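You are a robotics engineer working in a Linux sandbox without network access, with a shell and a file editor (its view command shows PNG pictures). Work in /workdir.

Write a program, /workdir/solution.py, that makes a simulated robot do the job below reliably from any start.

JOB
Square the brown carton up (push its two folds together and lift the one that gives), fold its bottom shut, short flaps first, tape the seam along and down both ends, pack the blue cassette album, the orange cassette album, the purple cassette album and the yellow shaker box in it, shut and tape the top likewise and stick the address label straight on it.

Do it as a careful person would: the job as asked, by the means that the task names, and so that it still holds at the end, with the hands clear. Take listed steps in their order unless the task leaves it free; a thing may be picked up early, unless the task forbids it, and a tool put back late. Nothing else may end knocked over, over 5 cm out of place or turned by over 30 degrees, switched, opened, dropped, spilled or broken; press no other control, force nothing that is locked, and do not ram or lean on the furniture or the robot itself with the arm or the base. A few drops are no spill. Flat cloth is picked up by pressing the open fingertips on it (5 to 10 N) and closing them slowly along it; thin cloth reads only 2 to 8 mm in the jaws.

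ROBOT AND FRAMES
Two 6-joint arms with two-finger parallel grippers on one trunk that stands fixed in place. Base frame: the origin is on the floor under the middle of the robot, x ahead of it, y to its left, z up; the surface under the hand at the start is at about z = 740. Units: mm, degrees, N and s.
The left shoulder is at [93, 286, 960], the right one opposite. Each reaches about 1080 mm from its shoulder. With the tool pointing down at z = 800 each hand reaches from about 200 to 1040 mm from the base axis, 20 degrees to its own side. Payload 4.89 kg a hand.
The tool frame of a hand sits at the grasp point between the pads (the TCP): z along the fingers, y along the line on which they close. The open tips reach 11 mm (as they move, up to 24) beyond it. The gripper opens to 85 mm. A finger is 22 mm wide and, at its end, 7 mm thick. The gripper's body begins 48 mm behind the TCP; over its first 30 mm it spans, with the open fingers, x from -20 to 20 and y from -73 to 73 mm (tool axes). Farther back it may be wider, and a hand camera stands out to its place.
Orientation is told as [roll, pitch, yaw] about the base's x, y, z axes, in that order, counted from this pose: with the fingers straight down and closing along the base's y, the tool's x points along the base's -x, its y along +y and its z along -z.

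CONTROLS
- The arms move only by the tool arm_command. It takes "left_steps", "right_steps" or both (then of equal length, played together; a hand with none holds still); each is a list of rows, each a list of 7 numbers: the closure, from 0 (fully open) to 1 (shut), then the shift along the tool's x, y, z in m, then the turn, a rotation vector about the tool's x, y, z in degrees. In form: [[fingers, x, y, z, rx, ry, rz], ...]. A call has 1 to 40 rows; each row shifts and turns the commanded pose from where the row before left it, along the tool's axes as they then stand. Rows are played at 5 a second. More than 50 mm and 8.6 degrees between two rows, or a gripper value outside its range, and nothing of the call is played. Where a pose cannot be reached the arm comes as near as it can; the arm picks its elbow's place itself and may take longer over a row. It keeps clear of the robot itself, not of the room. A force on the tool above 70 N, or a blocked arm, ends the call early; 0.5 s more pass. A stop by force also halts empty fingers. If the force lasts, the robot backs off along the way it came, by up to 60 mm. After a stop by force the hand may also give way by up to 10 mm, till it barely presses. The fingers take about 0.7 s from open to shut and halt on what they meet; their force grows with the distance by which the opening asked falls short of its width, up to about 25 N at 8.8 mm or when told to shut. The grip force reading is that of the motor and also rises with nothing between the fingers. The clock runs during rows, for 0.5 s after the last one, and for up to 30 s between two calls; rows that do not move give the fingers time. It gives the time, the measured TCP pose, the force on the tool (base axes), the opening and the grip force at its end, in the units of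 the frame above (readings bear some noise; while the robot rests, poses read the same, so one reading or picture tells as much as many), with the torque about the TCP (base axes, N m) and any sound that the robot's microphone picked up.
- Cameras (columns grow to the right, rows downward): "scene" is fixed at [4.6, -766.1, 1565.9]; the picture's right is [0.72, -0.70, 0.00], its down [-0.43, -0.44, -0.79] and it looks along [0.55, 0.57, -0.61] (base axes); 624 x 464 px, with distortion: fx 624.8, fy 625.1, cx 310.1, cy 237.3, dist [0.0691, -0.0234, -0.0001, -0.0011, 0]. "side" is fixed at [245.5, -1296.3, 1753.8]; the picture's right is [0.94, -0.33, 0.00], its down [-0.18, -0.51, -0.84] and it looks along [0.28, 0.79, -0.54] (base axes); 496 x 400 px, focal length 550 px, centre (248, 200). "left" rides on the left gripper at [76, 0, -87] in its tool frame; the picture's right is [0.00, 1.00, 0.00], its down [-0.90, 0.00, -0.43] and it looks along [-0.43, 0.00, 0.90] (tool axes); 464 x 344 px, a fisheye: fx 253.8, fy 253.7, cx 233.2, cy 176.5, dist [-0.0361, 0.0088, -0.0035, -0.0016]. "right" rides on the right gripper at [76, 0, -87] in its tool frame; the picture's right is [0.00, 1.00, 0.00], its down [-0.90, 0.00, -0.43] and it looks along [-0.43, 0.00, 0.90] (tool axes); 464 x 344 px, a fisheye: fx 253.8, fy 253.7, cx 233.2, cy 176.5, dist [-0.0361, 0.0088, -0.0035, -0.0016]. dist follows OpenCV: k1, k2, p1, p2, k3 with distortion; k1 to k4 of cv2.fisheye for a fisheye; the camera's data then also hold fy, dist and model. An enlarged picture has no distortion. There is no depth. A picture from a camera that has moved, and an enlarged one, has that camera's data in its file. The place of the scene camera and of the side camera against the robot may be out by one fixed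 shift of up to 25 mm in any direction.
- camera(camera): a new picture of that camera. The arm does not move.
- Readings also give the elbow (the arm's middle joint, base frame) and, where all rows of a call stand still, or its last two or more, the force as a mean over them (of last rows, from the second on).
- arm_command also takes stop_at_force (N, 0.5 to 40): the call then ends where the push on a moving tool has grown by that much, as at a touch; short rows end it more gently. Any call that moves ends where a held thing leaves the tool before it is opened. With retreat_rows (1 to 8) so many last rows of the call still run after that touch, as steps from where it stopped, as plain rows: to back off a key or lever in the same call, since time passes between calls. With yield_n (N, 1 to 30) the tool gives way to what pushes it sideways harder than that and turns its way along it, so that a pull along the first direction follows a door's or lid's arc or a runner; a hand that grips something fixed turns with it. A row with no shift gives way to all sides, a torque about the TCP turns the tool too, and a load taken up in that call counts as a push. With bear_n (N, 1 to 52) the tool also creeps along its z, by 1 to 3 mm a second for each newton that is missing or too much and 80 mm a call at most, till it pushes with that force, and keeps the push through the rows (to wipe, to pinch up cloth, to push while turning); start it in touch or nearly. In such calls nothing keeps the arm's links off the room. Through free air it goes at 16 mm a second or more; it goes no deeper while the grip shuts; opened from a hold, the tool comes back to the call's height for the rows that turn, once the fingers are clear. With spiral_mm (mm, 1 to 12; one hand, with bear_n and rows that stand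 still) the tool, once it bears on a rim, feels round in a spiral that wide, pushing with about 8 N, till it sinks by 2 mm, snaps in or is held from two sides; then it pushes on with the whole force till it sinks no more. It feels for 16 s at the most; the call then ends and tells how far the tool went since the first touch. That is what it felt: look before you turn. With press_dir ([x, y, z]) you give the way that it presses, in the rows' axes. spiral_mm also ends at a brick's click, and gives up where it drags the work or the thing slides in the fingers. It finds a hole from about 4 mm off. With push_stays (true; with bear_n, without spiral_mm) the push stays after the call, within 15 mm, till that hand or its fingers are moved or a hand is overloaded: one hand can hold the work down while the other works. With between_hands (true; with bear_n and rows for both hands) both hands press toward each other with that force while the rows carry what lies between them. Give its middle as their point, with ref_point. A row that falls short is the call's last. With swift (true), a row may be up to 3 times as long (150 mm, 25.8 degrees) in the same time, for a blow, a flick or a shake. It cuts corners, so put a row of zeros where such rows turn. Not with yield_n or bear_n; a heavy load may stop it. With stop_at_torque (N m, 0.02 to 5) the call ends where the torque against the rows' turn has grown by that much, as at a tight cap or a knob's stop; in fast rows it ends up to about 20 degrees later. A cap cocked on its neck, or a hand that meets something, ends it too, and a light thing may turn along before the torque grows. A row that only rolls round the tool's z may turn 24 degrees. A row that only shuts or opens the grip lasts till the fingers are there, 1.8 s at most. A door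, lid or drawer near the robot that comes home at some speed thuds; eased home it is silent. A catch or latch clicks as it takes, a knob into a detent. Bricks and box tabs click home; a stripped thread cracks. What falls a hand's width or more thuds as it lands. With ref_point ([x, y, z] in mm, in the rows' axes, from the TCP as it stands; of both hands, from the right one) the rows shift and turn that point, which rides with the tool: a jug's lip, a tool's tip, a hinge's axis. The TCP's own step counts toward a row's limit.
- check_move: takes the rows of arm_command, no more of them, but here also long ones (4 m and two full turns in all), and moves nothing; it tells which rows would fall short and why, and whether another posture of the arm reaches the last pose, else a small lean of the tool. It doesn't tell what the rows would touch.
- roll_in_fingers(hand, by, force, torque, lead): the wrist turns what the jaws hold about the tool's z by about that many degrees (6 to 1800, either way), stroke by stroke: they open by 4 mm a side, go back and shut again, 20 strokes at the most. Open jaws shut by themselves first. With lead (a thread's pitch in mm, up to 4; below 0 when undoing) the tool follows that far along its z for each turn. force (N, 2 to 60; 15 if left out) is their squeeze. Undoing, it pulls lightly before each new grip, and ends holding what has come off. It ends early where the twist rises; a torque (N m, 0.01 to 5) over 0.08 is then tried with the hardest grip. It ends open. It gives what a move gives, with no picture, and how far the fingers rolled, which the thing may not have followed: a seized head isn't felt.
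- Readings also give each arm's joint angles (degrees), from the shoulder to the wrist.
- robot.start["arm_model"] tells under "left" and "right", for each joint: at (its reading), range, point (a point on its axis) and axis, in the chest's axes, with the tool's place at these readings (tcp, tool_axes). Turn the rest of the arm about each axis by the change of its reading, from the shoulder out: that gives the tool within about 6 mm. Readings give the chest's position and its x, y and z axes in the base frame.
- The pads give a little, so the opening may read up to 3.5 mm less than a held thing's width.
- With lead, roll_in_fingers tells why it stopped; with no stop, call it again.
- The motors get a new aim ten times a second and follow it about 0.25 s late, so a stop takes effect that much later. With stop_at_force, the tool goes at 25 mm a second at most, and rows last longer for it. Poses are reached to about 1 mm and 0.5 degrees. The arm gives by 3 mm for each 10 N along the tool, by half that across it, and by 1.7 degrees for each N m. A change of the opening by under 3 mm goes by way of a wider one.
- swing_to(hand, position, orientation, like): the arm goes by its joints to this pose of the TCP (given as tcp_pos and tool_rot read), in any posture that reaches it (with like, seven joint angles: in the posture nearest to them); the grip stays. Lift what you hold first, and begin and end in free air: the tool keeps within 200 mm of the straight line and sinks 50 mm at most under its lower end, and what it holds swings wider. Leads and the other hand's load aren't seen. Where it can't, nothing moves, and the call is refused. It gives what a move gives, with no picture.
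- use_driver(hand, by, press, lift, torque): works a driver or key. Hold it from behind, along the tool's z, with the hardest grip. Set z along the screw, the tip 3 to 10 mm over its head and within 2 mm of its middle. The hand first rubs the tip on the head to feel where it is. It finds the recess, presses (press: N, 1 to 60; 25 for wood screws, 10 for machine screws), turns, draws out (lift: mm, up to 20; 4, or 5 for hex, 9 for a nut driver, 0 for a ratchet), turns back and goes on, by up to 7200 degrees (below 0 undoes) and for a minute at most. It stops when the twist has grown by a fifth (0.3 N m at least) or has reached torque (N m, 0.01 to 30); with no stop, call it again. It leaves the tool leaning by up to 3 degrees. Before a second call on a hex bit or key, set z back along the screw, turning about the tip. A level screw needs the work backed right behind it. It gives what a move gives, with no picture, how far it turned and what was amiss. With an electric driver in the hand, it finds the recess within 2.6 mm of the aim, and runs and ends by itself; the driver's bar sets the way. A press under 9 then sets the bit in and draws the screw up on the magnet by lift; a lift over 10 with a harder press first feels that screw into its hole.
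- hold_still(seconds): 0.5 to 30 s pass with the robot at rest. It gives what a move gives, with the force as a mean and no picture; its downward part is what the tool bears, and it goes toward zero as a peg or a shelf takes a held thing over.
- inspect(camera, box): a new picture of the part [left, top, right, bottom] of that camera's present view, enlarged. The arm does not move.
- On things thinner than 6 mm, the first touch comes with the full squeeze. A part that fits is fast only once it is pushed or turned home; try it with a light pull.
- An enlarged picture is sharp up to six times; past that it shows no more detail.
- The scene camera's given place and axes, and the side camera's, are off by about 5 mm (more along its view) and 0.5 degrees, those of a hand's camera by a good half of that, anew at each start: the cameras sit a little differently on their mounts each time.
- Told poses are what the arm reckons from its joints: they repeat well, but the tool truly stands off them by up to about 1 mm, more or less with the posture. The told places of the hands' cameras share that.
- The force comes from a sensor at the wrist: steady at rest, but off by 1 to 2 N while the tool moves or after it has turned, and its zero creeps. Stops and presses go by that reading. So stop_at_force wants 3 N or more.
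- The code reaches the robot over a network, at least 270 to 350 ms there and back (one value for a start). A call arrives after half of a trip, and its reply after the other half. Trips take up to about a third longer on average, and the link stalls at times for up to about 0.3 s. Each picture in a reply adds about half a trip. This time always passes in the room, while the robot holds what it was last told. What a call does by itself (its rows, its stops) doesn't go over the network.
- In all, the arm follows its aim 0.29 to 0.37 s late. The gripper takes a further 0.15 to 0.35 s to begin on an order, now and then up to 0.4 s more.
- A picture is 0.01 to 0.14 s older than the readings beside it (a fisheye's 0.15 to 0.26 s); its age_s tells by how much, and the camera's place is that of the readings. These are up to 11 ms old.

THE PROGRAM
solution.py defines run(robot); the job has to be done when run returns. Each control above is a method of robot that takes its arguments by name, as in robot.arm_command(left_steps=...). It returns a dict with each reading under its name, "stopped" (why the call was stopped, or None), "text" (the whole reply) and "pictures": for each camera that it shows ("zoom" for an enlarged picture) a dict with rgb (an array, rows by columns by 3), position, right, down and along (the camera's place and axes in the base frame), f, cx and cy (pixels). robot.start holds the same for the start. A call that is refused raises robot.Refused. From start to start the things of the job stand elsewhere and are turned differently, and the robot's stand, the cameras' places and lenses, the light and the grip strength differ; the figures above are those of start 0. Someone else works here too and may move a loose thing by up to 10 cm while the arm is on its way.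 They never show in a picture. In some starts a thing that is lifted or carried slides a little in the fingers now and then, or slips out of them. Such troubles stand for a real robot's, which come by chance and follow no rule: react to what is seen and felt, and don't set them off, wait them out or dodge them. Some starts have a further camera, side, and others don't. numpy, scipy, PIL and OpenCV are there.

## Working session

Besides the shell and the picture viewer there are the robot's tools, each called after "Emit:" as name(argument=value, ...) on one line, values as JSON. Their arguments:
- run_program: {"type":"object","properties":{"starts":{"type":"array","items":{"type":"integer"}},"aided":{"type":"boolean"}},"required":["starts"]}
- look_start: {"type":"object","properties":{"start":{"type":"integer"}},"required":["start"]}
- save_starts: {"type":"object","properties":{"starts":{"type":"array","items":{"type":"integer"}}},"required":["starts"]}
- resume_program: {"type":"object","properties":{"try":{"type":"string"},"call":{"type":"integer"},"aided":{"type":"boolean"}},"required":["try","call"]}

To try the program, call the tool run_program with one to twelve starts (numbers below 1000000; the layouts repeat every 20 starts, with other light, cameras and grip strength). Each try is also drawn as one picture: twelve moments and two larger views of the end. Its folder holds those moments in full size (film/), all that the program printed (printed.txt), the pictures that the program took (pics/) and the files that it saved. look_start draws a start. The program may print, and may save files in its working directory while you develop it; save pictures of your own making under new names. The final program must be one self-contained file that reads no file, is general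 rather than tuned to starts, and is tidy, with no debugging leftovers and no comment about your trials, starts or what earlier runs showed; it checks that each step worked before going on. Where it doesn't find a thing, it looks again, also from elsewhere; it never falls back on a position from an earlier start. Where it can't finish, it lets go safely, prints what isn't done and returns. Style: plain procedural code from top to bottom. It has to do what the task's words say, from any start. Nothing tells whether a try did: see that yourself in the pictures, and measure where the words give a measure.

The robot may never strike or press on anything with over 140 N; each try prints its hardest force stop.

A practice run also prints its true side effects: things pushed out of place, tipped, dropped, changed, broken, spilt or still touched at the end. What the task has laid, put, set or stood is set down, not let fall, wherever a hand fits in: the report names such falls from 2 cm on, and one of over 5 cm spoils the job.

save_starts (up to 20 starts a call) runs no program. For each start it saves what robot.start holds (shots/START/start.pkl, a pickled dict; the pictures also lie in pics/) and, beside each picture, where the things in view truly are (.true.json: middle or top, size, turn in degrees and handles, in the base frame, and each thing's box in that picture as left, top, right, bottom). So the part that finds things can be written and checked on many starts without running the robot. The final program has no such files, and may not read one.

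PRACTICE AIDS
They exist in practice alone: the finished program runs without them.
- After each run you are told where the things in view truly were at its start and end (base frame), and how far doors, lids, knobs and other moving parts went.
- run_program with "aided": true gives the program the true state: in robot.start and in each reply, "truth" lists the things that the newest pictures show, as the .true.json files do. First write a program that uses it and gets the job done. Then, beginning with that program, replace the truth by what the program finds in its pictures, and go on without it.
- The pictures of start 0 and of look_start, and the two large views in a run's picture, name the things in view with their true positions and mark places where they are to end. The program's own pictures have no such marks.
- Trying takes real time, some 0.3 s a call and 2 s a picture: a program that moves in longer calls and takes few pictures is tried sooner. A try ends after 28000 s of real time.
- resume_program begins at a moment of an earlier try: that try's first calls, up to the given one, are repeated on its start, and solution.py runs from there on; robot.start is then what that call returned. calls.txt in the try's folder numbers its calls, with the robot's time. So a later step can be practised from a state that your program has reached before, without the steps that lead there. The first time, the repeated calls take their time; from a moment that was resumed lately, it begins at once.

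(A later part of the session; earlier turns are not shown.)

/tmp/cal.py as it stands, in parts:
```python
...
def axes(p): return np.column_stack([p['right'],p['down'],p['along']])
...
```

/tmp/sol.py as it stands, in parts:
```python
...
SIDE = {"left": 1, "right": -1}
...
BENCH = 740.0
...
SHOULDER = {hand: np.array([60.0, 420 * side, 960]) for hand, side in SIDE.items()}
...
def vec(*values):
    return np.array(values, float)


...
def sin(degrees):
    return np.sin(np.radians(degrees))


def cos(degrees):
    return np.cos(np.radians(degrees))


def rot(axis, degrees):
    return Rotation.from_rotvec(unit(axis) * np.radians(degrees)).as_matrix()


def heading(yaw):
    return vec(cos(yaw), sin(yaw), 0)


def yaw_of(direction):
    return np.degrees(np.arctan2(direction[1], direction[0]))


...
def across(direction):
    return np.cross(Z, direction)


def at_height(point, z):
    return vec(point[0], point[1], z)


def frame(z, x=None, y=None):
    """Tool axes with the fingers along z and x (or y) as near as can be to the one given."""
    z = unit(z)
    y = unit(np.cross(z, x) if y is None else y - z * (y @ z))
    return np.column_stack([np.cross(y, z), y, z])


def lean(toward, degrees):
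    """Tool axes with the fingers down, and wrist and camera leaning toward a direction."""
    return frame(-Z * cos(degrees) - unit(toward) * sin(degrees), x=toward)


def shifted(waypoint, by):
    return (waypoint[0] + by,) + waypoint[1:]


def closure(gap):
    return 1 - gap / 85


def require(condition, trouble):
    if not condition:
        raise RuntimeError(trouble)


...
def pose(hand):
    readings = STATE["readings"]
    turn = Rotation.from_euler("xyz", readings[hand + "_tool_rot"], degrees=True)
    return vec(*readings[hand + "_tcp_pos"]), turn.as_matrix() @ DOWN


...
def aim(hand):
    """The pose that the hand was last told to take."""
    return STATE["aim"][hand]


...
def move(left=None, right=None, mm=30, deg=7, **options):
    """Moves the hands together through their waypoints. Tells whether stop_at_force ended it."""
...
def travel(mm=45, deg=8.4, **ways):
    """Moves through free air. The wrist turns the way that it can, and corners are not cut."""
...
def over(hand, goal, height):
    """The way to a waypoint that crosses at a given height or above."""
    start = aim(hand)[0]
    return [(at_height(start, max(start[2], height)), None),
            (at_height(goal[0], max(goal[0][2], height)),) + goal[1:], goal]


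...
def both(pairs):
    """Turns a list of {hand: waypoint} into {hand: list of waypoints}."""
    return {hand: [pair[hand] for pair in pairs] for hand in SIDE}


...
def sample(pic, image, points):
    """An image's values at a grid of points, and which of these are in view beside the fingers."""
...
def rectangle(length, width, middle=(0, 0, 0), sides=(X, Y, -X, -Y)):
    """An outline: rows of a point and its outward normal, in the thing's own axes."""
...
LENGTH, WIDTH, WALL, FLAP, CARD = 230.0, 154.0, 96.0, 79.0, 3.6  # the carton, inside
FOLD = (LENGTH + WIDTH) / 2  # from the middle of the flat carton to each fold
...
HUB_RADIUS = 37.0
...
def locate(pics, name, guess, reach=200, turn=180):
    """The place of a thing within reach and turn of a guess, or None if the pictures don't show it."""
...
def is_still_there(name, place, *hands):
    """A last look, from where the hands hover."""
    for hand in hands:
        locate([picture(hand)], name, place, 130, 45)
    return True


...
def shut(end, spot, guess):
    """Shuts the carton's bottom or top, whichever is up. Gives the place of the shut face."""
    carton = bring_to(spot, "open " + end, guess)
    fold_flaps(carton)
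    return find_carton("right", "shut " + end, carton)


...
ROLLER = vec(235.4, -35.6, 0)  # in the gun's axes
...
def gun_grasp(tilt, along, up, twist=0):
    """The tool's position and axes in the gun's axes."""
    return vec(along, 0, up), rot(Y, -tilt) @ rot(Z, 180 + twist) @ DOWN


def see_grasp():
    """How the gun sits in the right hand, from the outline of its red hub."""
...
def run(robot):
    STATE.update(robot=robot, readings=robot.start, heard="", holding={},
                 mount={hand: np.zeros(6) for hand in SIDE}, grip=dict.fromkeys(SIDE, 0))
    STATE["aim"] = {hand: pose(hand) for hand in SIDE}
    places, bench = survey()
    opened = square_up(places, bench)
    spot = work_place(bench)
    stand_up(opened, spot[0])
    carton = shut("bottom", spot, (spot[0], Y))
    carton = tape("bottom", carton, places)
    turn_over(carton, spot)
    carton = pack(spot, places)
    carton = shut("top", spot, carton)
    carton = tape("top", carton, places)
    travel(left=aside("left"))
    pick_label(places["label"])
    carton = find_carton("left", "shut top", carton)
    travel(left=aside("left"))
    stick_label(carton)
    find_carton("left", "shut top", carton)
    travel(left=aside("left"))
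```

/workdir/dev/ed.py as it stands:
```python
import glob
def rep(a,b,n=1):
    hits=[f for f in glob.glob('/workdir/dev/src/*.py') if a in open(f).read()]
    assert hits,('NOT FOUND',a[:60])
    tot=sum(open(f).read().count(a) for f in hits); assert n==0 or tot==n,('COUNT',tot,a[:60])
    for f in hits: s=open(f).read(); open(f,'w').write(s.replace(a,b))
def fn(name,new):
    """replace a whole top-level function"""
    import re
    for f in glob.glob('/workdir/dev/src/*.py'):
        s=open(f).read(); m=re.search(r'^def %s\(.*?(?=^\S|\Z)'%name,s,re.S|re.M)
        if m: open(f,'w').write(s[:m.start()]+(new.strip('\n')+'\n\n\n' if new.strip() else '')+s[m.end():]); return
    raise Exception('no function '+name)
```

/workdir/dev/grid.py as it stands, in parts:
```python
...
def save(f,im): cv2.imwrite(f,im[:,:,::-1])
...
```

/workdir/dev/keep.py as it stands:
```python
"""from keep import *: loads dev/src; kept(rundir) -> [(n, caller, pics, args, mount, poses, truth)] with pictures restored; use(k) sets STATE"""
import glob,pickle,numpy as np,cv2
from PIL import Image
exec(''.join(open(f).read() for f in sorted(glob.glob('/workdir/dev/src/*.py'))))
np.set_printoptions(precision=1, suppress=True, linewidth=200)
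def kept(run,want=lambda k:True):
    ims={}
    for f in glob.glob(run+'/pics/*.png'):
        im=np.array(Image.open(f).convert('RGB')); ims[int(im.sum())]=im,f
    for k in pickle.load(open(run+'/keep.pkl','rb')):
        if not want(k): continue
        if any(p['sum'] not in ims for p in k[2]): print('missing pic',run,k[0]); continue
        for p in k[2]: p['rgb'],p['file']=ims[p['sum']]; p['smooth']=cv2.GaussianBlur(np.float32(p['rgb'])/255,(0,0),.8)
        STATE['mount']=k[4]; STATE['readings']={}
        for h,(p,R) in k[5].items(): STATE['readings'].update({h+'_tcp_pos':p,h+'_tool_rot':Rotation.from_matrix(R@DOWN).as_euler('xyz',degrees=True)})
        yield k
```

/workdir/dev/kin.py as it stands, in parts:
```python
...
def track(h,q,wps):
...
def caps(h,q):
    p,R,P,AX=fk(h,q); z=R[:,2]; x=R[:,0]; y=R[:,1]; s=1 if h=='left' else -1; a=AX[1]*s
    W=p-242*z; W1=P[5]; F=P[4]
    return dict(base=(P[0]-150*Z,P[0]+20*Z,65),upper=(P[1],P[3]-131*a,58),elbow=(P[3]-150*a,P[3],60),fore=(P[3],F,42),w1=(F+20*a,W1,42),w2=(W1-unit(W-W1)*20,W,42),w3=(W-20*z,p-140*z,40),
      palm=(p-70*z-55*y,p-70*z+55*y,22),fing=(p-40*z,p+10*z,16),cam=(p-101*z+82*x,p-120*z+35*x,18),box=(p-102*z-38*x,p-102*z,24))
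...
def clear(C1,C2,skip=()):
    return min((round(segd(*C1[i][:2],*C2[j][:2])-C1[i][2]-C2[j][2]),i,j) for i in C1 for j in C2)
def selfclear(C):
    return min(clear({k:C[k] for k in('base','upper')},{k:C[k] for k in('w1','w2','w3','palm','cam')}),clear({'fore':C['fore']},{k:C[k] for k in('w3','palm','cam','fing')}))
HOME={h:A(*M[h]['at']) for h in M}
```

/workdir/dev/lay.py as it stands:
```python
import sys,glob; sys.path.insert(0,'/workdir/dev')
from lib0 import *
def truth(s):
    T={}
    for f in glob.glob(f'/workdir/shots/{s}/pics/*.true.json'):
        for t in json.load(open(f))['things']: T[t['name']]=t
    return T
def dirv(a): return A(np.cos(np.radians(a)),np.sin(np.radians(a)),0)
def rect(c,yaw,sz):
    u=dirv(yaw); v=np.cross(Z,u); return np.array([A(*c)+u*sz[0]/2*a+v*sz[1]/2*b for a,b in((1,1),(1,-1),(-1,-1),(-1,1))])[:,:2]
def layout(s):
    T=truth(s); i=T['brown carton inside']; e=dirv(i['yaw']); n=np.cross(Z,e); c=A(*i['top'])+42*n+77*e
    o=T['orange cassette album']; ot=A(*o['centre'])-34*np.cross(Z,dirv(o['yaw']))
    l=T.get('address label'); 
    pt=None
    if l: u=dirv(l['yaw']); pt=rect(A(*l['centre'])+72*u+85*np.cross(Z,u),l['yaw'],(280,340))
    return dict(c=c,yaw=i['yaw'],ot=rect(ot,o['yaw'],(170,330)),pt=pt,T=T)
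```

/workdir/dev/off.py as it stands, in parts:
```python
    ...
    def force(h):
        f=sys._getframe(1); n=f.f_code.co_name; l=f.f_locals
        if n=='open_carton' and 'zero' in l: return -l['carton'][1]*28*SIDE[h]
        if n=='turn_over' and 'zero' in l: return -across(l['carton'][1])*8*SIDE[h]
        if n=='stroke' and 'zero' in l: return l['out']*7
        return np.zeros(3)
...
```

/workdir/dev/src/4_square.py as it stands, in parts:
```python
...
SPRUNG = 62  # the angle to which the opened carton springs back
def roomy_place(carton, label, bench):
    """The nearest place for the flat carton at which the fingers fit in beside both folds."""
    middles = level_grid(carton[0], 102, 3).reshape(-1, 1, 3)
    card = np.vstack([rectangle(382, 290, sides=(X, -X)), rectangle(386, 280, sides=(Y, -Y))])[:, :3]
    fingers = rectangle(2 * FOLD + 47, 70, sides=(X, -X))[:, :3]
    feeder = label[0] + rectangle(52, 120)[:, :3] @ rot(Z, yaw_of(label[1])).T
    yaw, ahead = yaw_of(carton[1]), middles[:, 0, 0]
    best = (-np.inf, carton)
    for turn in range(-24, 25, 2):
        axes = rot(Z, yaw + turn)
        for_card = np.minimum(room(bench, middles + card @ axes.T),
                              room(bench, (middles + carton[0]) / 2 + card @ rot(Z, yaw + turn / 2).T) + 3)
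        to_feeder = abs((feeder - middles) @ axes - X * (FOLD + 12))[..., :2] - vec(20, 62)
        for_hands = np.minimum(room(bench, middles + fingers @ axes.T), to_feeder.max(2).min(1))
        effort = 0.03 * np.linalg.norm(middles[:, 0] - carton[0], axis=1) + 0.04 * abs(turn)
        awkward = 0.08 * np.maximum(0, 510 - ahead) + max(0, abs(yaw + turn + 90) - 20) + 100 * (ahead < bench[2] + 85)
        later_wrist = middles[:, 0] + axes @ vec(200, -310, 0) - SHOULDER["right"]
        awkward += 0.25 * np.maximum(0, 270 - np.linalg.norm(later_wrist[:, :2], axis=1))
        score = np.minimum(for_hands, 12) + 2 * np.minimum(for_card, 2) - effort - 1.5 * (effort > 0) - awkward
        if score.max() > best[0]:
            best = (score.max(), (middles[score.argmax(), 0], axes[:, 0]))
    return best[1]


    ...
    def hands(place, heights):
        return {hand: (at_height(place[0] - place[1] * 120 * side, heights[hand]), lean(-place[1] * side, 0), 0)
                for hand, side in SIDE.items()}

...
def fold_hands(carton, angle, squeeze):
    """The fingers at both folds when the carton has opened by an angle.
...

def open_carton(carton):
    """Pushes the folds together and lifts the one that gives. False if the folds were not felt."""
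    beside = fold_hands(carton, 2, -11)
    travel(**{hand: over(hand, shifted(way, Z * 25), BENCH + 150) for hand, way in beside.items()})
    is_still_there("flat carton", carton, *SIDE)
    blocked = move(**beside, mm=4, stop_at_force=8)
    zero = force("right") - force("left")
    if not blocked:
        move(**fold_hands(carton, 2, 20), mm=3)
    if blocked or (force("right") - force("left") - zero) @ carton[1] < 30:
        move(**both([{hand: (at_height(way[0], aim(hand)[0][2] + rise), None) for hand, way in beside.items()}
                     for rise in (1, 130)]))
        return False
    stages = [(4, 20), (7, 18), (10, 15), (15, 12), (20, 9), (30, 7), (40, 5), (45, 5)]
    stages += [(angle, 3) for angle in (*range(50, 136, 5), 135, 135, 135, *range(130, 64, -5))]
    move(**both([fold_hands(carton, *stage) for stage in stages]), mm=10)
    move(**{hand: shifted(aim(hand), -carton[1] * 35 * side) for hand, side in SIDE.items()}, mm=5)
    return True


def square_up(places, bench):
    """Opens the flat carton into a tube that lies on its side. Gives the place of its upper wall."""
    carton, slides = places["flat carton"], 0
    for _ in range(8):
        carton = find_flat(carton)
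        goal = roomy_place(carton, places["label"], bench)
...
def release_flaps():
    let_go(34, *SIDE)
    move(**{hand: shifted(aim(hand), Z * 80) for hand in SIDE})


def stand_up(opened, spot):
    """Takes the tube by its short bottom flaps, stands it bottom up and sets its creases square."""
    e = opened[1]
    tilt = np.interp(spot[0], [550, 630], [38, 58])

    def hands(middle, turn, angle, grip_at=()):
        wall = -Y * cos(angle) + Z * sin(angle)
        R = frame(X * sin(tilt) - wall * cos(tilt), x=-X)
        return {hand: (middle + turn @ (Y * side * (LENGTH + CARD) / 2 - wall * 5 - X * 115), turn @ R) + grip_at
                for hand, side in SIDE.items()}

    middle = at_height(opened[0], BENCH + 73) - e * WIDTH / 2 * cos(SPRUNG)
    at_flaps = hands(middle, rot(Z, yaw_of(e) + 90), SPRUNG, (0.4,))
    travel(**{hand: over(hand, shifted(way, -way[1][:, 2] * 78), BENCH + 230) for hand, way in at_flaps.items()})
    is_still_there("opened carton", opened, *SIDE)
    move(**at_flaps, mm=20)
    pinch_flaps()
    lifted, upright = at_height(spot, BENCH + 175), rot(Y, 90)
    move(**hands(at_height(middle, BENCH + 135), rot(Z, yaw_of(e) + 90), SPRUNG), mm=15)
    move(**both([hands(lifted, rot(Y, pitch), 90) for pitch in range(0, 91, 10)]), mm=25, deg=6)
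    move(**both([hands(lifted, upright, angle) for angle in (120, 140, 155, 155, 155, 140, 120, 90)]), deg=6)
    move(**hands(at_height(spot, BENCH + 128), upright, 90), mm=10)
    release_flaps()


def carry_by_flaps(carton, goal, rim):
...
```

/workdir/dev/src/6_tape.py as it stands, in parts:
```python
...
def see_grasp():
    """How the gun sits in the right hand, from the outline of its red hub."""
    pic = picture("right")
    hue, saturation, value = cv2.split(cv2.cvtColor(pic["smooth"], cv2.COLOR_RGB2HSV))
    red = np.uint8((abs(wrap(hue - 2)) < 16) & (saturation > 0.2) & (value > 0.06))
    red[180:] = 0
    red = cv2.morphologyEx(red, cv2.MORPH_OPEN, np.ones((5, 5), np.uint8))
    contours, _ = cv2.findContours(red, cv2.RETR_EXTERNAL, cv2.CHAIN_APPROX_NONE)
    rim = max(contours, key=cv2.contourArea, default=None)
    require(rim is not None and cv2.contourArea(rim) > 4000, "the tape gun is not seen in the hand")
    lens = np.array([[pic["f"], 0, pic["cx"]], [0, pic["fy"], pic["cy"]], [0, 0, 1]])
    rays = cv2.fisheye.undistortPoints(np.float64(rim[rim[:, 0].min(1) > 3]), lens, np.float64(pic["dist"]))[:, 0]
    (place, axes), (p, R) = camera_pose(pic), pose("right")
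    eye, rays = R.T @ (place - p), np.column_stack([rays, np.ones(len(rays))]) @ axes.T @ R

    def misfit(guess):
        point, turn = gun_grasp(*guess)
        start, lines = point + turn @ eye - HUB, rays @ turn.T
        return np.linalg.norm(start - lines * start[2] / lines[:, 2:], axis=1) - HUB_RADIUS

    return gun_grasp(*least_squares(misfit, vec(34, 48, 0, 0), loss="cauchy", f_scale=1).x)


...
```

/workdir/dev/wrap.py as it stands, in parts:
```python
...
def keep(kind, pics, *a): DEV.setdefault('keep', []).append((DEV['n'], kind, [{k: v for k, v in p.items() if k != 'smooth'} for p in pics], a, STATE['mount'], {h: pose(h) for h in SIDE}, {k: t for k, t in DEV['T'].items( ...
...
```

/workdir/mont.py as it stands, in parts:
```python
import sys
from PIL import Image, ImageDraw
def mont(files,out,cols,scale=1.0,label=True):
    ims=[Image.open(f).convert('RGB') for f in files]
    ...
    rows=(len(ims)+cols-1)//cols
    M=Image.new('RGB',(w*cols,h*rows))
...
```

```bash
cd /workdir && cat > /tmp/t.py <<'E'
import sys; sys.path.insert(0,'/workdir/dev')
import kin
from keep import *
def test(c,yaw,tilt,back=78,up=-5):
    e=heading(yaw); turn=rot(Z,yaw+90); middle=vec(*c,BENCH+73)-e*WIDTH/2*cos(62); wall=-Y*cos(62)+Z*sin(62)
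    R=turn@frame(X*sin(tilt)-wall*cos(tilt),x=-X)
    out=[]
    for z in (970,915,None):
        C={};Q={}
        for h,s in SIDE.items():
            p=middle+turn@(Y*s*116.8+wall*up-X*115)-R[:,2]*back
            if z: p[2]=z
            q=kin.track(h,kin.HOME[h],[(p,R)])[-1][0]; C[h]=kin.caps(h,q); Q[h]=q
        print(z,kin.clear(C['left'],C['right']),kin.selfclear(C['left']),kin.selfclear(C['right']),'W',C['right']['w2'][1].round(),C['right']['w2'][0].round(),C['left']['w2'][1].round(),C['left']['w2'][0].round())
test((500,-100.6),-110,38); print(); test((662,-48),-73,58); print(); test((514,57),-90,38); print(); test((700,125),-75,58)
E
python3 /tmp/t.py; python3 mont.py /tmp/m.png 3 0.8 runs/045_start21/film/11* runs/045_start26/film/11* runs/045_start37/bench.png; cat dev/fake.py | sed -n 25,60p
```

```text
970 (102, 'palm', 'palm') (59, 'fore', 'w3') (49, 'upper', 'w2') W [ 139. -179. 1138.] [  71. -236. 1058.] [ 219.   41. 1138.] [ 149.  120. 1082.]
915 (102, 'palm', 'palm') (59, 'fore', 'w3') (26, 'upper', 'w2') W [ 140. -179. 1083.] [  71. -236. 1003.] [ 219.   41. 1083.] [ 149.  120. 1027.]
None (102, 'palm', 'palm') (59, 'fore', 'w3') (21, 'upper', 'w2') W [ 140. -179. 1031.] [  71. -236.  951.] [ 219.   41. 1031.] [149. 120. 975.]

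970 (102, 'palm', 'palm') (23, 'fore', 'palm') (53, 'fore', 'w3') W [ 339. -312. 1083.] [ 272. -306.  984.] [ 270.  -89. 1083.] [ 199.    7. 1071.]
915 (102, 'palm', 'palm') (23, 'fore', 'palm') (44, 'fore', 'w3') W [ 339. -312. 1028.] [ 272. -306.  929.] [ 270.  -89. 1028.] [ 199.    7. 1016.]
None (102, 'palm', 'palm') (23, 'fore', 'palm') (36, 'fore', 'w3') W [ 339. -312.  958.] [ 272. -306.  859.] [270. -89. 958.] [199.   7. 946.]

970 (102, 'palm', 'palm') (53, 'fore', 'w3') (78, 'fore', 'w3') W [ 202. -140. 1138.] [ 136. -191. 1052.] [ 202.   94. 1138.] [ 119.  175. 1108.]
915 (102, 'palm', 'palm') (53, 'fore', 'w3') (71, 'fore', 'w3') W [ 202. -140. 1083.] [ 136. -191.  997.] [ 202.   94. 1083.] [ 119.  175. 1053.]
None (102, 'palm', 'palm') (53, 'fore', 'w3') (62, 'fore', 'w3') W [ 202. -140. 1031.] [ 136. -191.  945.] [ 202.   94. 1031.] [ 119.  175. 1001.]

970 (102, 'palm', 'palm') (43, 'fore', 'cam') (61, 'fore', 'w3') W [ 367. -128. 1083.] [ 316. -152.  977.] [ 307.   98. 1083.] [ 229.  149. 1007.]
915 (102, 'palm', 'palm') (43, 'fore', 'cam') (56, 'fore', 'w3') W [ 368. -128. 1028.] [ 317. -152.  922.] [ 307.   98. 1028.] [229. 149. 953.]
None (102, 'palm', 'palm') (43, 'fore', 'cam') (51, 'fore', 'w3') W [ 368. -128.  958.] [ 317. -152.  852.] [307.  98. 958.] [229. 149. 883.]
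    def arm_command(s,left_steps=None,right_steps=None,**kw):
        W={h:w for h,w in(('left',left_steps),('right',right_steps)) if w}; n=len(next(iter(W.values()))); s.t+=n*.2+.9; s.calls+=1
        for i in range(n):
            for h,w in W.items():
                r=np.array(w[i]); assert np.linalg.norm(r[1:4])<=.05 and np.linalg.norm(r[4:])<=8.6 and 0<=r[0]<=1,r
                p,R=s.cmd[h]; s.cmd[h]=(p+R@r[1:4]*1000,R@Rot.from_rotvec(np.radians(r[4:])).as_matrix()); s.g[h]=r[0]
                q,ok=ik(h,*s.cmd[h],s.q[h]); rg=np.array(M[h]['range']); m=np.minimum(q-rg[:,0],rg[:,1]-q); m[2]=99; m[3]=min(q[3]-12,rg[3,1]-q[3])
                if not ok: s.flag(h+' unreachable',-1,s.cmd[h][0].round()); continue
                if m.min()<0: s.flag(h+' joint %d'%(m.argmin()+1),round(m.min()),s.cmd[h][0].round())
                if np.abs(q-s.q[h]).max()>30: s.flag(h+' jump',-round(np.abs(q-s.q[h]).max()),q.round())
                s.q[h]=q
            if i%2 and i<n-1: continue
            C={h:caps(h,s.q[h]) for h in M}
            c=clr(segs(C['left'],ARM),segs(C['right'],ARM))
            if c[0]<48: s.flag('arms',c[0],c[1:])
            c=clr(segs(C['left']),segs(C['right']))
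            if c[0]<8: s.flag('hands',c[0],c[1:])
            for h in W:
                c=min(clr(segs(C[h],['base','upper']),segs(C[h],['w1','w2','w3','palm','cam'])),clr(segs(C[h],['fore']),segs(C[h],['w3','palm','cam','fing'])))
                if c[0]<25: s.flag(h+' self',c[0],c[1:])
                nm,a,b,r=segs(C[h],['fore','w1','w2','w3','palm','cam','box']); P=a[:,None]+(b-a)[:,None]*np.linspace(0,1,8)[None,:,None]
                for name,cen,Rb,half in s.boxes+[('table',A(1100,0,700),np.eye(3),A(800,2000,40))]:
                    g=np.linalg.norm(np.maximum(np.abs((P-cen)@Rb)-half,0),axis=-1).min(1)-r
                    if g.min()<8: s.flag(h+' hits '+name,round(g.min()),nm[g.argmin()])
        return s.reply()
    def hold_still(s,seconds): s.t+=seconds; return s.reply()
    def camera(s,camera): r=s.reply(); r['pictures']={camera:None}; return r
    def report(s):
        for k,v in s.log.items(): print('  FLAG',*k,*v)
        print('  time %.0f calls %d'%(s.t,s.calls))
```

View /tmp/m.png

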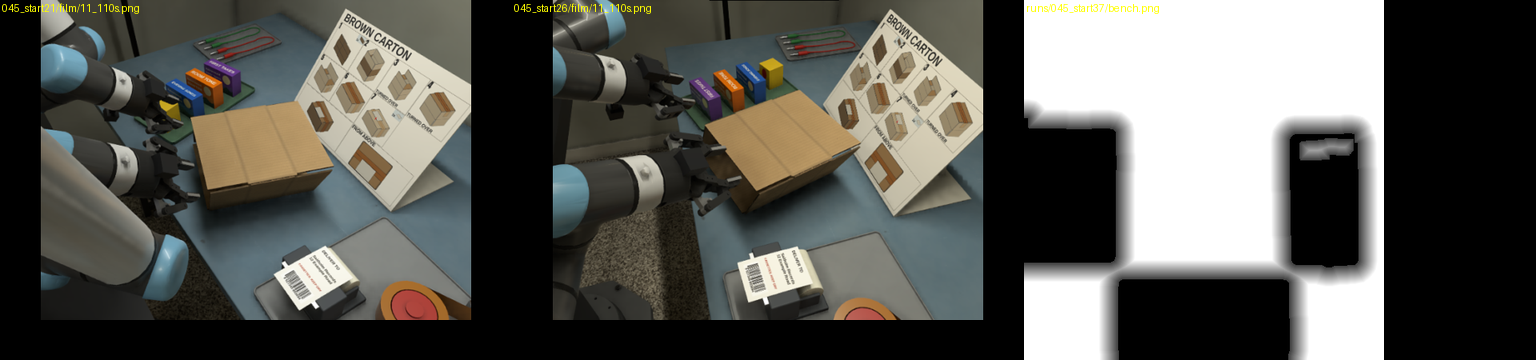

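```bash
cd /workdir && cat > /tmp/t.py <<'E'
import sys; sys.path.insert(0,'/workdir/dev')
import kin
from keep import *
def test(c,yaw,tilt,ang,back=78,up=-5):
    e=heading(yaw); turn=rot(Z,yaw+90); middle=vec(*c,BENCH+73)-e*12; wall=-Y*cos(ang)+Z*sin(ang)
    R=turn@frame(X*sin(tilt)-wall*cos(tilt),x=-X)
    out=[]
    for h,s in SIDE.items():
        p=middle+turn@(Y*s*116.8+wall*up-X*115)
        w=[(p-R[:,2]*back+Z*100,R),(p-R[:,2]*back,R),(p,R),(p+Z*60,R)]
        out.append(min(kin.selfclear(kin.caps(h,q))[0] if ok else -99 for q,ok in kin.track(h,kin.HOME[h],w)))
    return '%3d/%3d'%tuple(out)
for ang in (76,):
  for x,tilt in((450,38),(520,38),(620,44),(700,50)):
    print('ang',ang,'x',x,'yaw -110 -100 -90 -80 -70')
    for y in(-80,-30,30,80,140): print('  y%4d'%y,*[test((x,y),yaw,tilt,ang) for yaw in(-110,-100,-90,-80,-70)],sep='  ')
E
OMP_NUM_THREADS=1 python3 /tmp/t.py; python3 - <<'E'
import sys; sys.path.insert(0,'/workdir/dev')
import lay,numpy as np
L=lay.layout(17); T=L['T']
for n in('order tray','packing tray','label feeder'): print(n,T.get(n))
E
grep -E "stopped|ROOMY" runs/045_start37/log.txt | cut -c1-140 | tail -12
```

```text
ang 76 x 450 yaw -110 -100 -90 -80 -70
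  y -80   69/ 49   62/ -5   58/-99   57/-99   58/-99
  y -30   64/ 62   64/ 45   59/ -1   57/-99   58/-99
  y  30   10/ 61   40/ 67   60/ 59   57/ 24   57/  4
  y  80  -99/ 60   -7/ 65   35/ 72   58/ 65   57/ 50
  y 140  -99/ 59  -99/ 64  -99/ 70   16/ 71   52/ 65
ang 76 x 520 yaw -110 -100 -90 -80 -70
  y -80   72/ 68   65/ 26   60/-99   57/-99   57/-99
  y -30   71/ 66   67/ 69   61/ 35   58/ 14   57/ 15
  y  30   56/ 64   70/ 70   63/ 67   58/ 61   57/ 57
  y  80   18/ 62   35/ 68   64/ 73   60/ 66   57/ 62
  y 140  -99/ 61  -99/ 67   15/ 73   53/ 72   58/ 67
ang 76 x 620 yaw -110 -100 -90 -80 -70
  y -80   71/ 68   67/ 62   59/ 56   52/ 53   51/ 55
  y -30   67/ 65   70/ 67   61/ 60   54/ 56   51/ 56
  y  30   61/ 62   67/ 70   65/ 66   56/ 60   51/ 58
  y  80   58/ 60   62/ 68   68/ 70   59/ 64   52/ 61
  y 140   54/ 58   57/ 65   63/ 73   63/ 69   55/ 65
ang 76 x 700 yaw -110 -100 -90 -80 -70
  y -80   67/ 66   69/ 62   59/ 56   48/ 52   41/ 53
  y -30   64/ 62   69/ 66   62/ 59   53/ 55   41/ 55
  y  30   59/ 59   64/ 69   66/ 64   56/ 59   43/ 57
  y  80   56/ 57   60/ 66   66/ 69   59/ 63   47/ 59
  y 140   53/ 55   56/ 63   61/ 73   64/ 67   53/ 63
order tray {'name': 'order tray', 'centre': [568.0, 402.0, 746.0], 'size': [170.0, 330.0, 12.0], 'yaw': 91.0, 'tilt': 0, 'foot_top_z': [740.0, 752.0], 'box': [156, 86, 275, 265]}
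packing tray None
label feeder {'name': 'label feeder', 'centre': [500.0, -188.0, 781.0], 'size': [120.0, 118.0, 75.0], 'yaw': -90.0, 'tilt': 0, 'foot_top_z': [744.0, 819.0], 'box': [-42, 138, 2, 190]}
37 73s open_carton:646<square_up:672 l[522 309 773] F[-0.5 -0.2  2.3] o50.4 r[ 518 -108  770] F[ 0.6  0.1 -0.4] o50.4 stopped in row 7 (left
   ROOMY_PLACE (array([519.5,  97.4, 748. ]), array([-0., -1.,  0.]))
   ROOMY_PLACE (array([520.5,  98.1, 748. ]), array([-0., -1.,  0.]))
58 119s open_carton:646<square_up:672 l[530 306 772] F[0.3 0.2 0.9] o50.4 r[ 513 -110  772] F[-0.2  0.3 -0.3] o50.4 stopped in row 7 (left h
   ROOMY_PLACE (array([520.5,  98.1, 748. ]), array([-0., -1.,  0.]))
67 140s open_carton:646<square_up:672 l[530 307 772] F[0.6 0.1 0.8] o50.4 r[ 512 -110  772] F[ 0.  -0.2 -0.2] o50.4 stopped in row 6 (left h
   ROOMY_PLACE (array([520.3,  98.3, 748. ]), array([-0., -1.,  0.]))
76 160s open_carton:646<square_up:672 l[529 307 772] F[0.  0.  1.4] o50.4 r[ 512 -110  769] F[-0.1 -0.3 -0.2] o50.4 stopped in row 7 (left h
   ROOMY_PLACE (array([520.4,  98. , 748. ]), array([-0., -1.,  0.]))
85 181s open_carton:646<square_up:672 l[529 306 772] F[0.1 0.3 0.4] o50.4 r[ 512 -110  772] F[ 0.   0.4 -0.6] o50.4 stopped in row 7 (left h
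   ROOMY_PLACE (array([520.6,  98.1, 748. ]), array([-0., -1.,  0.]))
94 202s open_carton:646<square_up:672 l[529 306 772] F[ 0.7 -0.4  0.4] o50.4 r[ 512 -110  772] F[ 0.   0.3 -0.7] o50.4 stopped in row 6 (lef
```

```bash
cd /workdir && cat > /tmp/e.py <<'E'
import sys; sys.path.insert(0,'/workdir/dev')
from ed import *
rep('''        later_wrist = middles[:, 0] + axes @ vec(200, -310, 0) - SHOULDER["right"]
        awkward += 0.25 * np.maximum(0, 270 - np.linalg.norm(later_wrist[:, :2], axis=1))
''','''        for hand, offset in (("left", -68), ("right", 166)):  # the wrists, when the tube is taken by its flaps
            from_shoulder = middles[:, 0] + axes @ vec(offset, -310, 0) - SHOULDER[hand]
            awkward += 0.3 * np.maximum(0, 285 - np.linalg.norm(from_shoulder[:, :2], axis=1))
''')
rep('0.08 * np.maximum(0, 510 - ahead) + max(0, abs(yaw + turn + 90) - 20)','0.04 * np.maximum(0, 510 - ahead) + max(0, abs(yaw + turn + 93) - 18)')
rep('rectangle(2 * FOLD + 47, 70, sides=(X, -X))','rectangle(2 * FOLD + 44, 70, (4, 0, 0), (X, -X))')
rep('np.minimum(for_hands, 12)','np.minimum(for_hands, 9)')
fn('open_carton','''
def open_carton(carton):
    """Pushes the folds together and lifts the one that gives. False if the folds were not felt."""
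    e = carton[1]
    # The left fingers come down aslant, which takes less room beside a tray's rim.
    beside, aslant = fold_hands(carton, 2, -8), lean(-e, -35)
    corner = at_height(carton[0], BENCH + 4) - e * (FOLD + 7)
    beside["left"] = (corner - aslant @ vec(-11, 0, 21.5), aslant, closure(50))
    travel(**{hand: over(hand, shifted(way, Z * 25), BENCH + 150) for hand, way in beside.items()})
    blocked = move(**beside, mm=4, stop_at_force=8)
    zero = force("right") - force("left")
    if not blocked:
        carton = shifted(carton, e * 4)
        move(left=[shifted(beside["left"], e * 8), fold_hands(carton, 2, 0)["left"]], mm=3, deg=5)
        move(**fold_hands(carton, 2, 20), mm=3)
    if blocked or (force("right") - force("left") - zero) @ e < 30:
        move(**{hand: [(at_height(way[0], aim(hand)[0][2] + rise), None) for rise in (1, 130)]
                for hand, way in (beside if blocked else fold_hands(carton, 2, 0)).items()})
        return False
    stages = [(4, 20), (7, 18), (10, 15), (15, 12), (20, 9), (30, 7), (40, 5), (45, 5)]
    stages += [(angle, 3) for angle in (*range(50, 136, 5), 135, 135, 135, *range(130, 64, -5))]
    move(**both([fold_hands(carton, *stage) for stage in stages]), mm=10)
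    move(**{hand: shifted(aim(hand), -e * 35 * side) for hand, side in SIDE.items()}, mm=5)
    return True
''')
rep('''    is_still_there("opened carton", opened, *SIDE)
''','')
rep('''    tilt = np.interp(spot[0], [550, 630], [38, 58])''','''    tilt = np.interp(spot[0], [550, 600], [38, 50])''')
rep('''    at_flaps = hands(middle, rot(Z, yaw_of(e) + 90), SPRUNG, (0.4,))''','''    at_flaps = hands(middle, rot(Z, yaw_of(e) + 90), 76, (0.4,))''')
rep('''rot(Z, yaw_of(e) + 90), SPRUNG), mm=15)''','''rot(Z, yaw_of(e) + 90), 76), mm=15)''')
rep('''    stand_up(opened, spot[0])
    carton = shut("bottom", spot, (spot[0], Y))''','''    carton = stand_up(opened, spot[0])
    carton = shut("bottom", spot, carton)''')
rep('''    e = opened[1]
''','''    e, spot = opened[1], vec(min(spot[0], 600), *spot[1:])
''')
rep('''upright, 90), mm=10)
    release_flaps()
''','''upright, 90), mm=10)
    release_flaps()
    return spot, Y
''')
E
python3 /tmp/e.py; OMP_NUM_THREADS=1 python3 dev/off.py | cut -c1-110; cat > /tmp/g.py <<'E'
import sys; sys.path.insert(0,'/workdir/dev')
import keep; from keep import *
fs=[]
for run in sorted(glob.glob('/workdir/runs/*/keep.pkl')):
    run=run[:-9]; out=[]
    for k in kept(run,lambda k:k[1]=='grasp'):
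        g=k[6].get('red tape gun')
        if not g: continue
        keep.picture=lambda h:k[2][0]
        r=keep.see_grasp()
        p,R=pose('right'); h=R.T@(vec(*g['handles'][0])-p); d=R.T@(vec(*g['centre'])-p)-h; tau=np.arctan2(d[2],d[0])
        G=gun_grasp(np.degrees(tau),-h@vec(np.cos(tau),0,np.sin(tau)),-h@vec(np.sin(tau),0,-np.cos(tau)))
        err=G[1]@(r[1].T@(ROLLER-r[0])-G[1].T@(ROLLER-G[0])) if r else vec(99,99,99)
        out.append('%d:%d,%d,%d'%(k[0],*err.round()))
        if abs(err).max()>9: fs.append(k[2][0]['file'])
    if out: print(run[-11:],*out)
open('/tmp/fs','w').write(' '.join(fs[:9]))
E
python3 /tmp/g.py; python3 mont.py /tmp/m.png 3 0.8 $(cat /tmp/fs)
```

```text
0 c[688. -41.] -109.0 slide None spot [630.   0.] t746 n233
1 c[481. -78.] -105.0 slide (array([30.,  3.]), 0) spot [550.   0.] t766 n239
2 c[617.  76.] -95.0 slide None spot [630.  60.] t747 n233
3 c[675.  49.] -92.0 slide (array([-81.,  15.]), 2) spot [630.  50.] t774 n239
4 c[623.  -8.] -94.0 slide (array([48., 27.]), 0) spot [630.  10.] t764 n239
5 c[612.  53.] -100.0 slide (array([0., 3.]), -2) spot [630.  50.] t761 n239
6 c[630. -51.] -82.0 slide (array([ 3., 27.]), -4) spot [630.   0.] t763 n239
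7 c[700. 147.] -75.0 slide None spot [630.  90.] t752 n233
    pick_item:1079 left hits leaflet -18 box
    take:238 left hits leaflet -18 box
8 c[474.  95.] -86.0 slide (array([-12.,  30.]), 6) spot [550.  70.] t766 n239
    stand_up:718 left self 10 ('upper', 'w2')
    take:238 left self 13 ('upper', 'w2')
    turn_over:1045 left hits leaflet 3 w3
    pick_label:1150 right self 15 ('upper', 'w2')
    stick_label:1172 right jump -38 [-16.  13.   0. 134. 152.  16.  53.]
9 c[564.  77.] -88.0 slide (array([ 0., -6.]), 0) spot [559.7  60. ] t766 n239
10 c[634. 112.] -89.0 slide (array([ 9., 18.]), -2) spot [630.  90.] t769 n239
11 c[519.  51.] -90.0 slide (array([-27.,  18.]), 2) spot [555.  60.] t765 n239
12 c[602. -58.] -99.0 slide (array([ 0., 24.]), 0) spot [598.4   0. ] t763 n239
13 c[515.  83.] -90.0 slide None spot [550.  70.] t748 n233
14 c[691. -62.] -89.0 slide (array([ 0., 15.]), 0) spot [630.   0.] t771 n239
15 c[590.  56.] -105.0 slide None spot [599.6  40. ] t747 n233
16 c[604.  77.] -77.0 slide (array([0., 6.]), 0) spot [596.2  80. ] t768 n239
17 c[519. 101.] -90.0 slide None spot [555.  70.] t748 n233
    stand_up:717 left self 23 ('upper', 'w2')
18 c[680.  26.] -84.0 slide None spot [630.  30.] t746 n233
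19 c[492. 116.] -71.0 slide (array([18.,  0.]), -4) spot [550.  70.] t770 n239
045_start20 87:-1,-1,-5 93:-2,0,-6 105:-2,0,-5 113:0,0,-1 127:2,1,-1 253:-1,-1,-5 259:-1,0,-7 271:-2,0,-5 279:-1,0,-2 293:2,1,1
045_start24 98:0,-1,-1 105:-1,-1,-3 119:-1,-2,-3 127:-2,-1,-1 141:1,-1,-1 267:0,-2,-2 273:-1,-1,-3 287:-1,-1,-4 295:-1,-1,-3 309:1,-1,0
045_start27 86:0,1,-2 92:-1,1,-2 103:0,2,-1 110:0,1,0 124:1,0,-1 250:0,1,0 256:0,2,-2 269:0,1,-2 276:1,2,-1 290:1,0,1
045_start28 100:0,1,2 106:-95,-6,154 130:4,34,0 139:0,0,2 159:0,-1,3
045_start31 109:1,2,-3 115:1,2,0 127:1,2,-1 134:2,2,-1 148:2,0,0 274:1,2,-1 280:2,3,-1 292:1,3,-2 300:1,1,0 314:2,0,1
045_start39 110:0,-2,-1 116:0,0,-2 128:0,-1,-1 136:0,0,-2 150:1,-2,0 276:0,-2,-2 282:-1,-1,-3 295:-1,-2,-4 303:-1,-1,-2 319:1,-2,0
```

View /tmp/m.png

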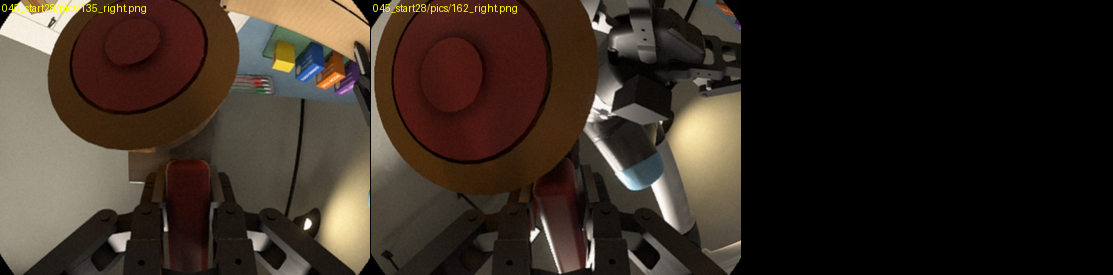

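```bash
cd /workdir && cat > /tmp/e.py <<'E'
import sys; sys.path.insert(0,'/workdir/dev')
from ed import *
rep('''    return gun_grasp(*least_squares(misfit, vec(34, 48, 0, 0), loss="cauchy", f_scale=1).x)''','''    found = usual
    for scale in (20, 1):
        found = least_squares(misfit, found, loss="cauchy", f_scale=scale).x
    require(np.median(abs(misfit(found))) < 1.5, "the tape gun sits askew in the hand")
    return gun_grasp(*found)''')
rep('''        return np.linalg.norm(start - lines * start[2] / lines[:, 2:], axis=1) - HUB_RADIUS
''','''        radii = np.linalg.norm(start - lines * start[2] / lines[:, 2:], axis=1)
        return np.r_[radii - HUB_RADIUS, 0.2 * (guess - usual)]
''')
rep('''@ axes.T @ R

    def misfit''','''@ axes.T @ R
    usual = vec(32, 49, 2, 0)

    def misfit''')
E
python3 /tmp/e.py; python3 /tmp/g.py; for s in 20 24 27 31 39; do echo "$s: $(grep -E "^[0-9]+ [0-9]+s (stroke|carry:)" runs/045_start$s/log.txt | sed -E 's/^[0-9]+ [0-9]+s ([sc])[a-z]*:[0-9]+<tape_seam:([0-9]+).*o2[0-9.]+( heard: )?(.*)/\1\2 \4/' | awk '{k=$1; $1=""; if(k!=p){printf " |%s",k; p=k}; printf "%s",$0}' | sed 's/ rip,\?/r/g; s/ snap,\?/ SNAP/g')"; done; cat > /tmp/h.py <<'E'
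import sys; sys.path.insert(0,'/workdir/dev')
from keep import *
fs=[]
for s in (20,27,39):
    for k in kept('/workdir/runs/045_start%d'%s,lambda k:k[1]=='is_taped'): fs+=[p['file'] for p in k[2]]
open('/tmp/fs','w').write(' '.join(fs))
E
python3 /tmp/h.py; python3 mont.py /tmp/m.png 4 0.7 $(cat /tmp/fs)
```

```text
045_start20 87:-1,-1,-5 93:-2,0,-6 105:-2,0,-5 113:0,0,-1 127:2,1,-1 253:-1,-1,-5 259:-1,0,-7 271:-2,0,-5 279:-1,0,-2 293:2,1,1
045_start24 98:0,-1,-1 105:-1,-1,-3 119:-1,-2,-3 127:-2,-1,-1 141:1,-1,-1 267:0,-2,-2 273:-1,-1,-3 287:-1,-1,-4 295:-1,-1,-3 309:1,-1,0
045_start27 86:0,1,-1 92:-1,1,-2 103:0,2,-1 110:0,1,0 124:1,0,-1 250:0,1,0 256:0,2,-2 269:0,1,-2 276:1,2,-1 290:1,0,1
045_start28 100:0,1,2 106:-1,1,0 130:-42,-8,132 139:-71,-9,153 159:0,-1,3
045_start31 109:1,2,-3 115:1,2,0 127:1,2,-1 134:2,2,-1 148:2,0,0 274:1,2,-1 280:2,3,-1 292:1,3,-2 300:1,1,0 314:2,0,1
045_start39 110:0,-2,-1 116:0,0,-2 128:0,-1,-1 136:0,0,-2 150:1,-2,0 276:0,-2,-2 282:-1,-1,-3 295:-1,-2,-4 303:-1,-1,-2 319:1,-2,0
20:  |c943 |s944rr |c945 |s947rrr |c949 |s951rrrr |c952 |s954rrr |c957 |c960 |c963 SNAP |c943 |s944rr |c945 |s947rrr |c949 |s951rrrr |c952 |s954rrr |c957 |c960 |c963 SNAP
24:  |c943 |s944rr |c945 |s947rrr |c949 |s951rrrr |c952 |s954rr |c957r |c960 SNAP |c963 |c943 |s944rr |c945 |s947rrr |c949 |s951rrrr |c952 |s954rrr |c957 |c960 |c963 SNAP
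27:  |c943 |s944rr |c945 |s947rrr |c949 |s951rrrr |c952 |s954rrr |c957 |c960 SNAP |c963 |c943 |s944rr |c945 |s947rrr |c949 |s951rrrr |c952 |s954rr |c957r |c960 SNAP |c963
31:  |c943 |s944rr |c945 |s947rrr |c949 |s951rrrr |c952 |s954rrr |c957 |c960 |c963 SNAP |c943 |s944rr |c945 |s947rrr |c949 |s951rrrr |c952 |s954rrr |c957 |c960 SNAP |c963
39:  |c943 |s944rr |c945 |s947rrr |c949 |s951rrrrr |c952 |s954rrr |c957 |c960 |c963 SNAP |c943 |s944rr |c945 |s947rrr |c949 |s951rrrr |c952 |s954 |c957 |c960 |c963
```

View /tmp/m.png

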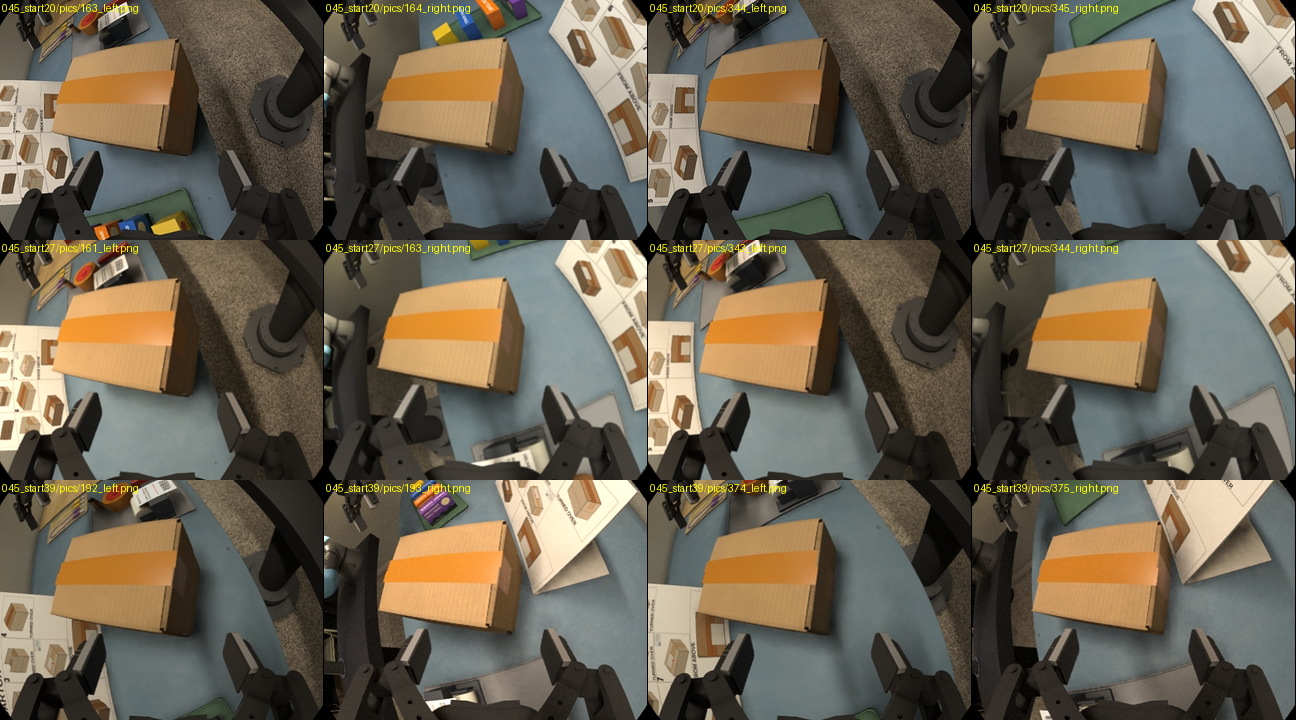

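```bash
cd /workdir && cat > /tmp/e.py <<'E'
import sys; sys.path.insert(0,'/workdir/dev')
from ed import *
rep('''    usual = vec(32, 49, 2, 0)
''','''    usual, play = vec(32, 49, 2, 0), vec(35, 30, 13, 7)
''')
rep('''least_squares(misfit, found, loss="cauchy"''','''least_squares(misfit, found, bounds=(usual - play, usual + play), loss="cauchy"''')
E
python3 /tmp/e.py; python3 /tmp/g.py | grep t28; sed -n '/^29[6-9] /,/^318 /p' runs/045_start39/log.txt | cut -c1-120; cat > /tmp/h.py <<'E'
import sys; sys.path.insert(0,'/workdir/dev')
from keep import *
rows=[]
for run in sys.argv[1:]:
    for k in kept(run,lambda k:k[1]=='is_taped'):
        c=locate(k[2],*k[3]) or k[3][1]; m,t=c; w=across(t); ws=np.arange(-60,60.,1)[:,None,None]*w; parts=[]
        for pic,s in zip(k[2],(1,-1)):
            wall=sample(pic,pic['smooth'],m+t*s*119-Z*np.arange(0,95.)[None,:,None]+ws)[0]; wall=wall/np.median(wall[...,0])*.6
            top=sample(pic,pic['smooth'],m+t*s*np.arange(0,119.)[None,:,None]+ws)[0]
            parts.append(np.hstack([top,wall])[:,::s])
        im=np.uint8(np.clip(np.hstack(parts[::-1]),0,1)*255).copy(); cv2.putText(im,run[-11:]+' '+k[3][0],(130,12),0,.4,(0,0,0)); rows.append(np.pad(im,((2,2),(2,2),(0,0))))
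while len(rows)%3: rows.append(rows[0]*0)
Image.fromarray(np.vstack([np.hstack(rows[i:i+3]) for i in range(0,len(rows),3)])).save('/tmp/m.png')
E
cp /tmp/h.py dev/strips.py; cp /tmp/g.py dev/grasps.py; python3 dev/strips.py runs/045_start{20,24,27,28,31,39}
```

```text
045_start28 100:0,1,2 106:-1,1,0 130:2,22,-7 139:0,0,2 159:0,-1,3
296 730s stroke:912<tape_seam:951 r[ 512   88 1032] F[ 2.6  0.2 -2.6] o22.0
297 732s stroke:916<tape_seam:951 r[ 506   92 1018] F[ 1.9  0.5 -2.3] o22.0
298 733s stroke:916<tape_seam:951 r[ 505   92 1016] F[ 1.8 -0.1  4. ] o22.0
299 736s stroke:916<tape_seam:951 r[ 469  111 1015] F[ 2.3 -0.4  5.1] o22.0 heard: rip
300 739s stroke:916<tape_seam:951 r[ 407  142 1015] F[ 2.8 -0.7  3.1] o22.0 heard: rip, rip
301 741s stroke:916<tape_seam:951 r[ 362  165 1014] F[ 2.7 -0.2  4.7] o22.0 heard: rip
302 744s carry:939<tape_seam:952 r[310 192 992] F[ 2.4 -0.1 -2.8] o22.0
303 pic right see_grasp:832<tape_seam:953
   GRASP [49.   0.  -0.8] tau 32.9 true u 48.1 w 1.4 tau 31.6
304 747s stroke:912<tape_seam:954 r[309 192 974] F[ 2.3  0.3 -2.7] o22.0
305 748s stroke:916<tape_seam:954 r[324 184 984] F[-2.7  2.1  0.7] o22.0
306 749s stroke:916<tape_seam:954 r[325 183 985] F[-4.9  3.1  2. ] o22.0
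307 751s stroke:916<tape_seam:954 r[320 185 977] F[-14.1   9.4  22.7] o22.4
308 752s stroke:916<tape_seam:954 r[313 189 959] F[-15.6   9.   23.7] o24.8
309 754s carry:939<tape_seam:957 r[309 192 937] F[ 1.9 -0.2 -3.2] o22.0
310 756s carry:939<tape_seam:960 r[330 181 952] F[ 2.1  0.4 -2.9] o22.0
311 757s carry:939<tape_seam:960 r[339 177 956] F[ 2.  -0.2 -2.3] o22.0
312 758s carry:939<tape_seam:960 r[346 173 961] F[ 1.7  0.4 -2.9] o22.0
313 760s carry:939<tape_seam:960 r[355 169 964] F[ 2.2  0.3 -2.9] o22.0
314 762s carry:939<tape_seam:963 r[ 356  168 1077] F[ 1.9 -0.2 -2.3] o22.0
315 764s tape:988 l[575 127 878] F[ 2.2 -0.9 -2.1] o85.2 stopped in row 3 (left hand): the held thing left the tool; the
316 770s tape:988 l[ 520  400 1089] F[-0.7  0.4  1.3] o85.2
317 779s put_gun_back:884<tape:989 r[ 447 -341  990] F[-0.7  0.2 -3.7] o22.0 heard: snap
318 781s put_gun_back:884<tape:989 r[ 448 -341  836] F[-0.3  0.5 -3.7] o22.0
```

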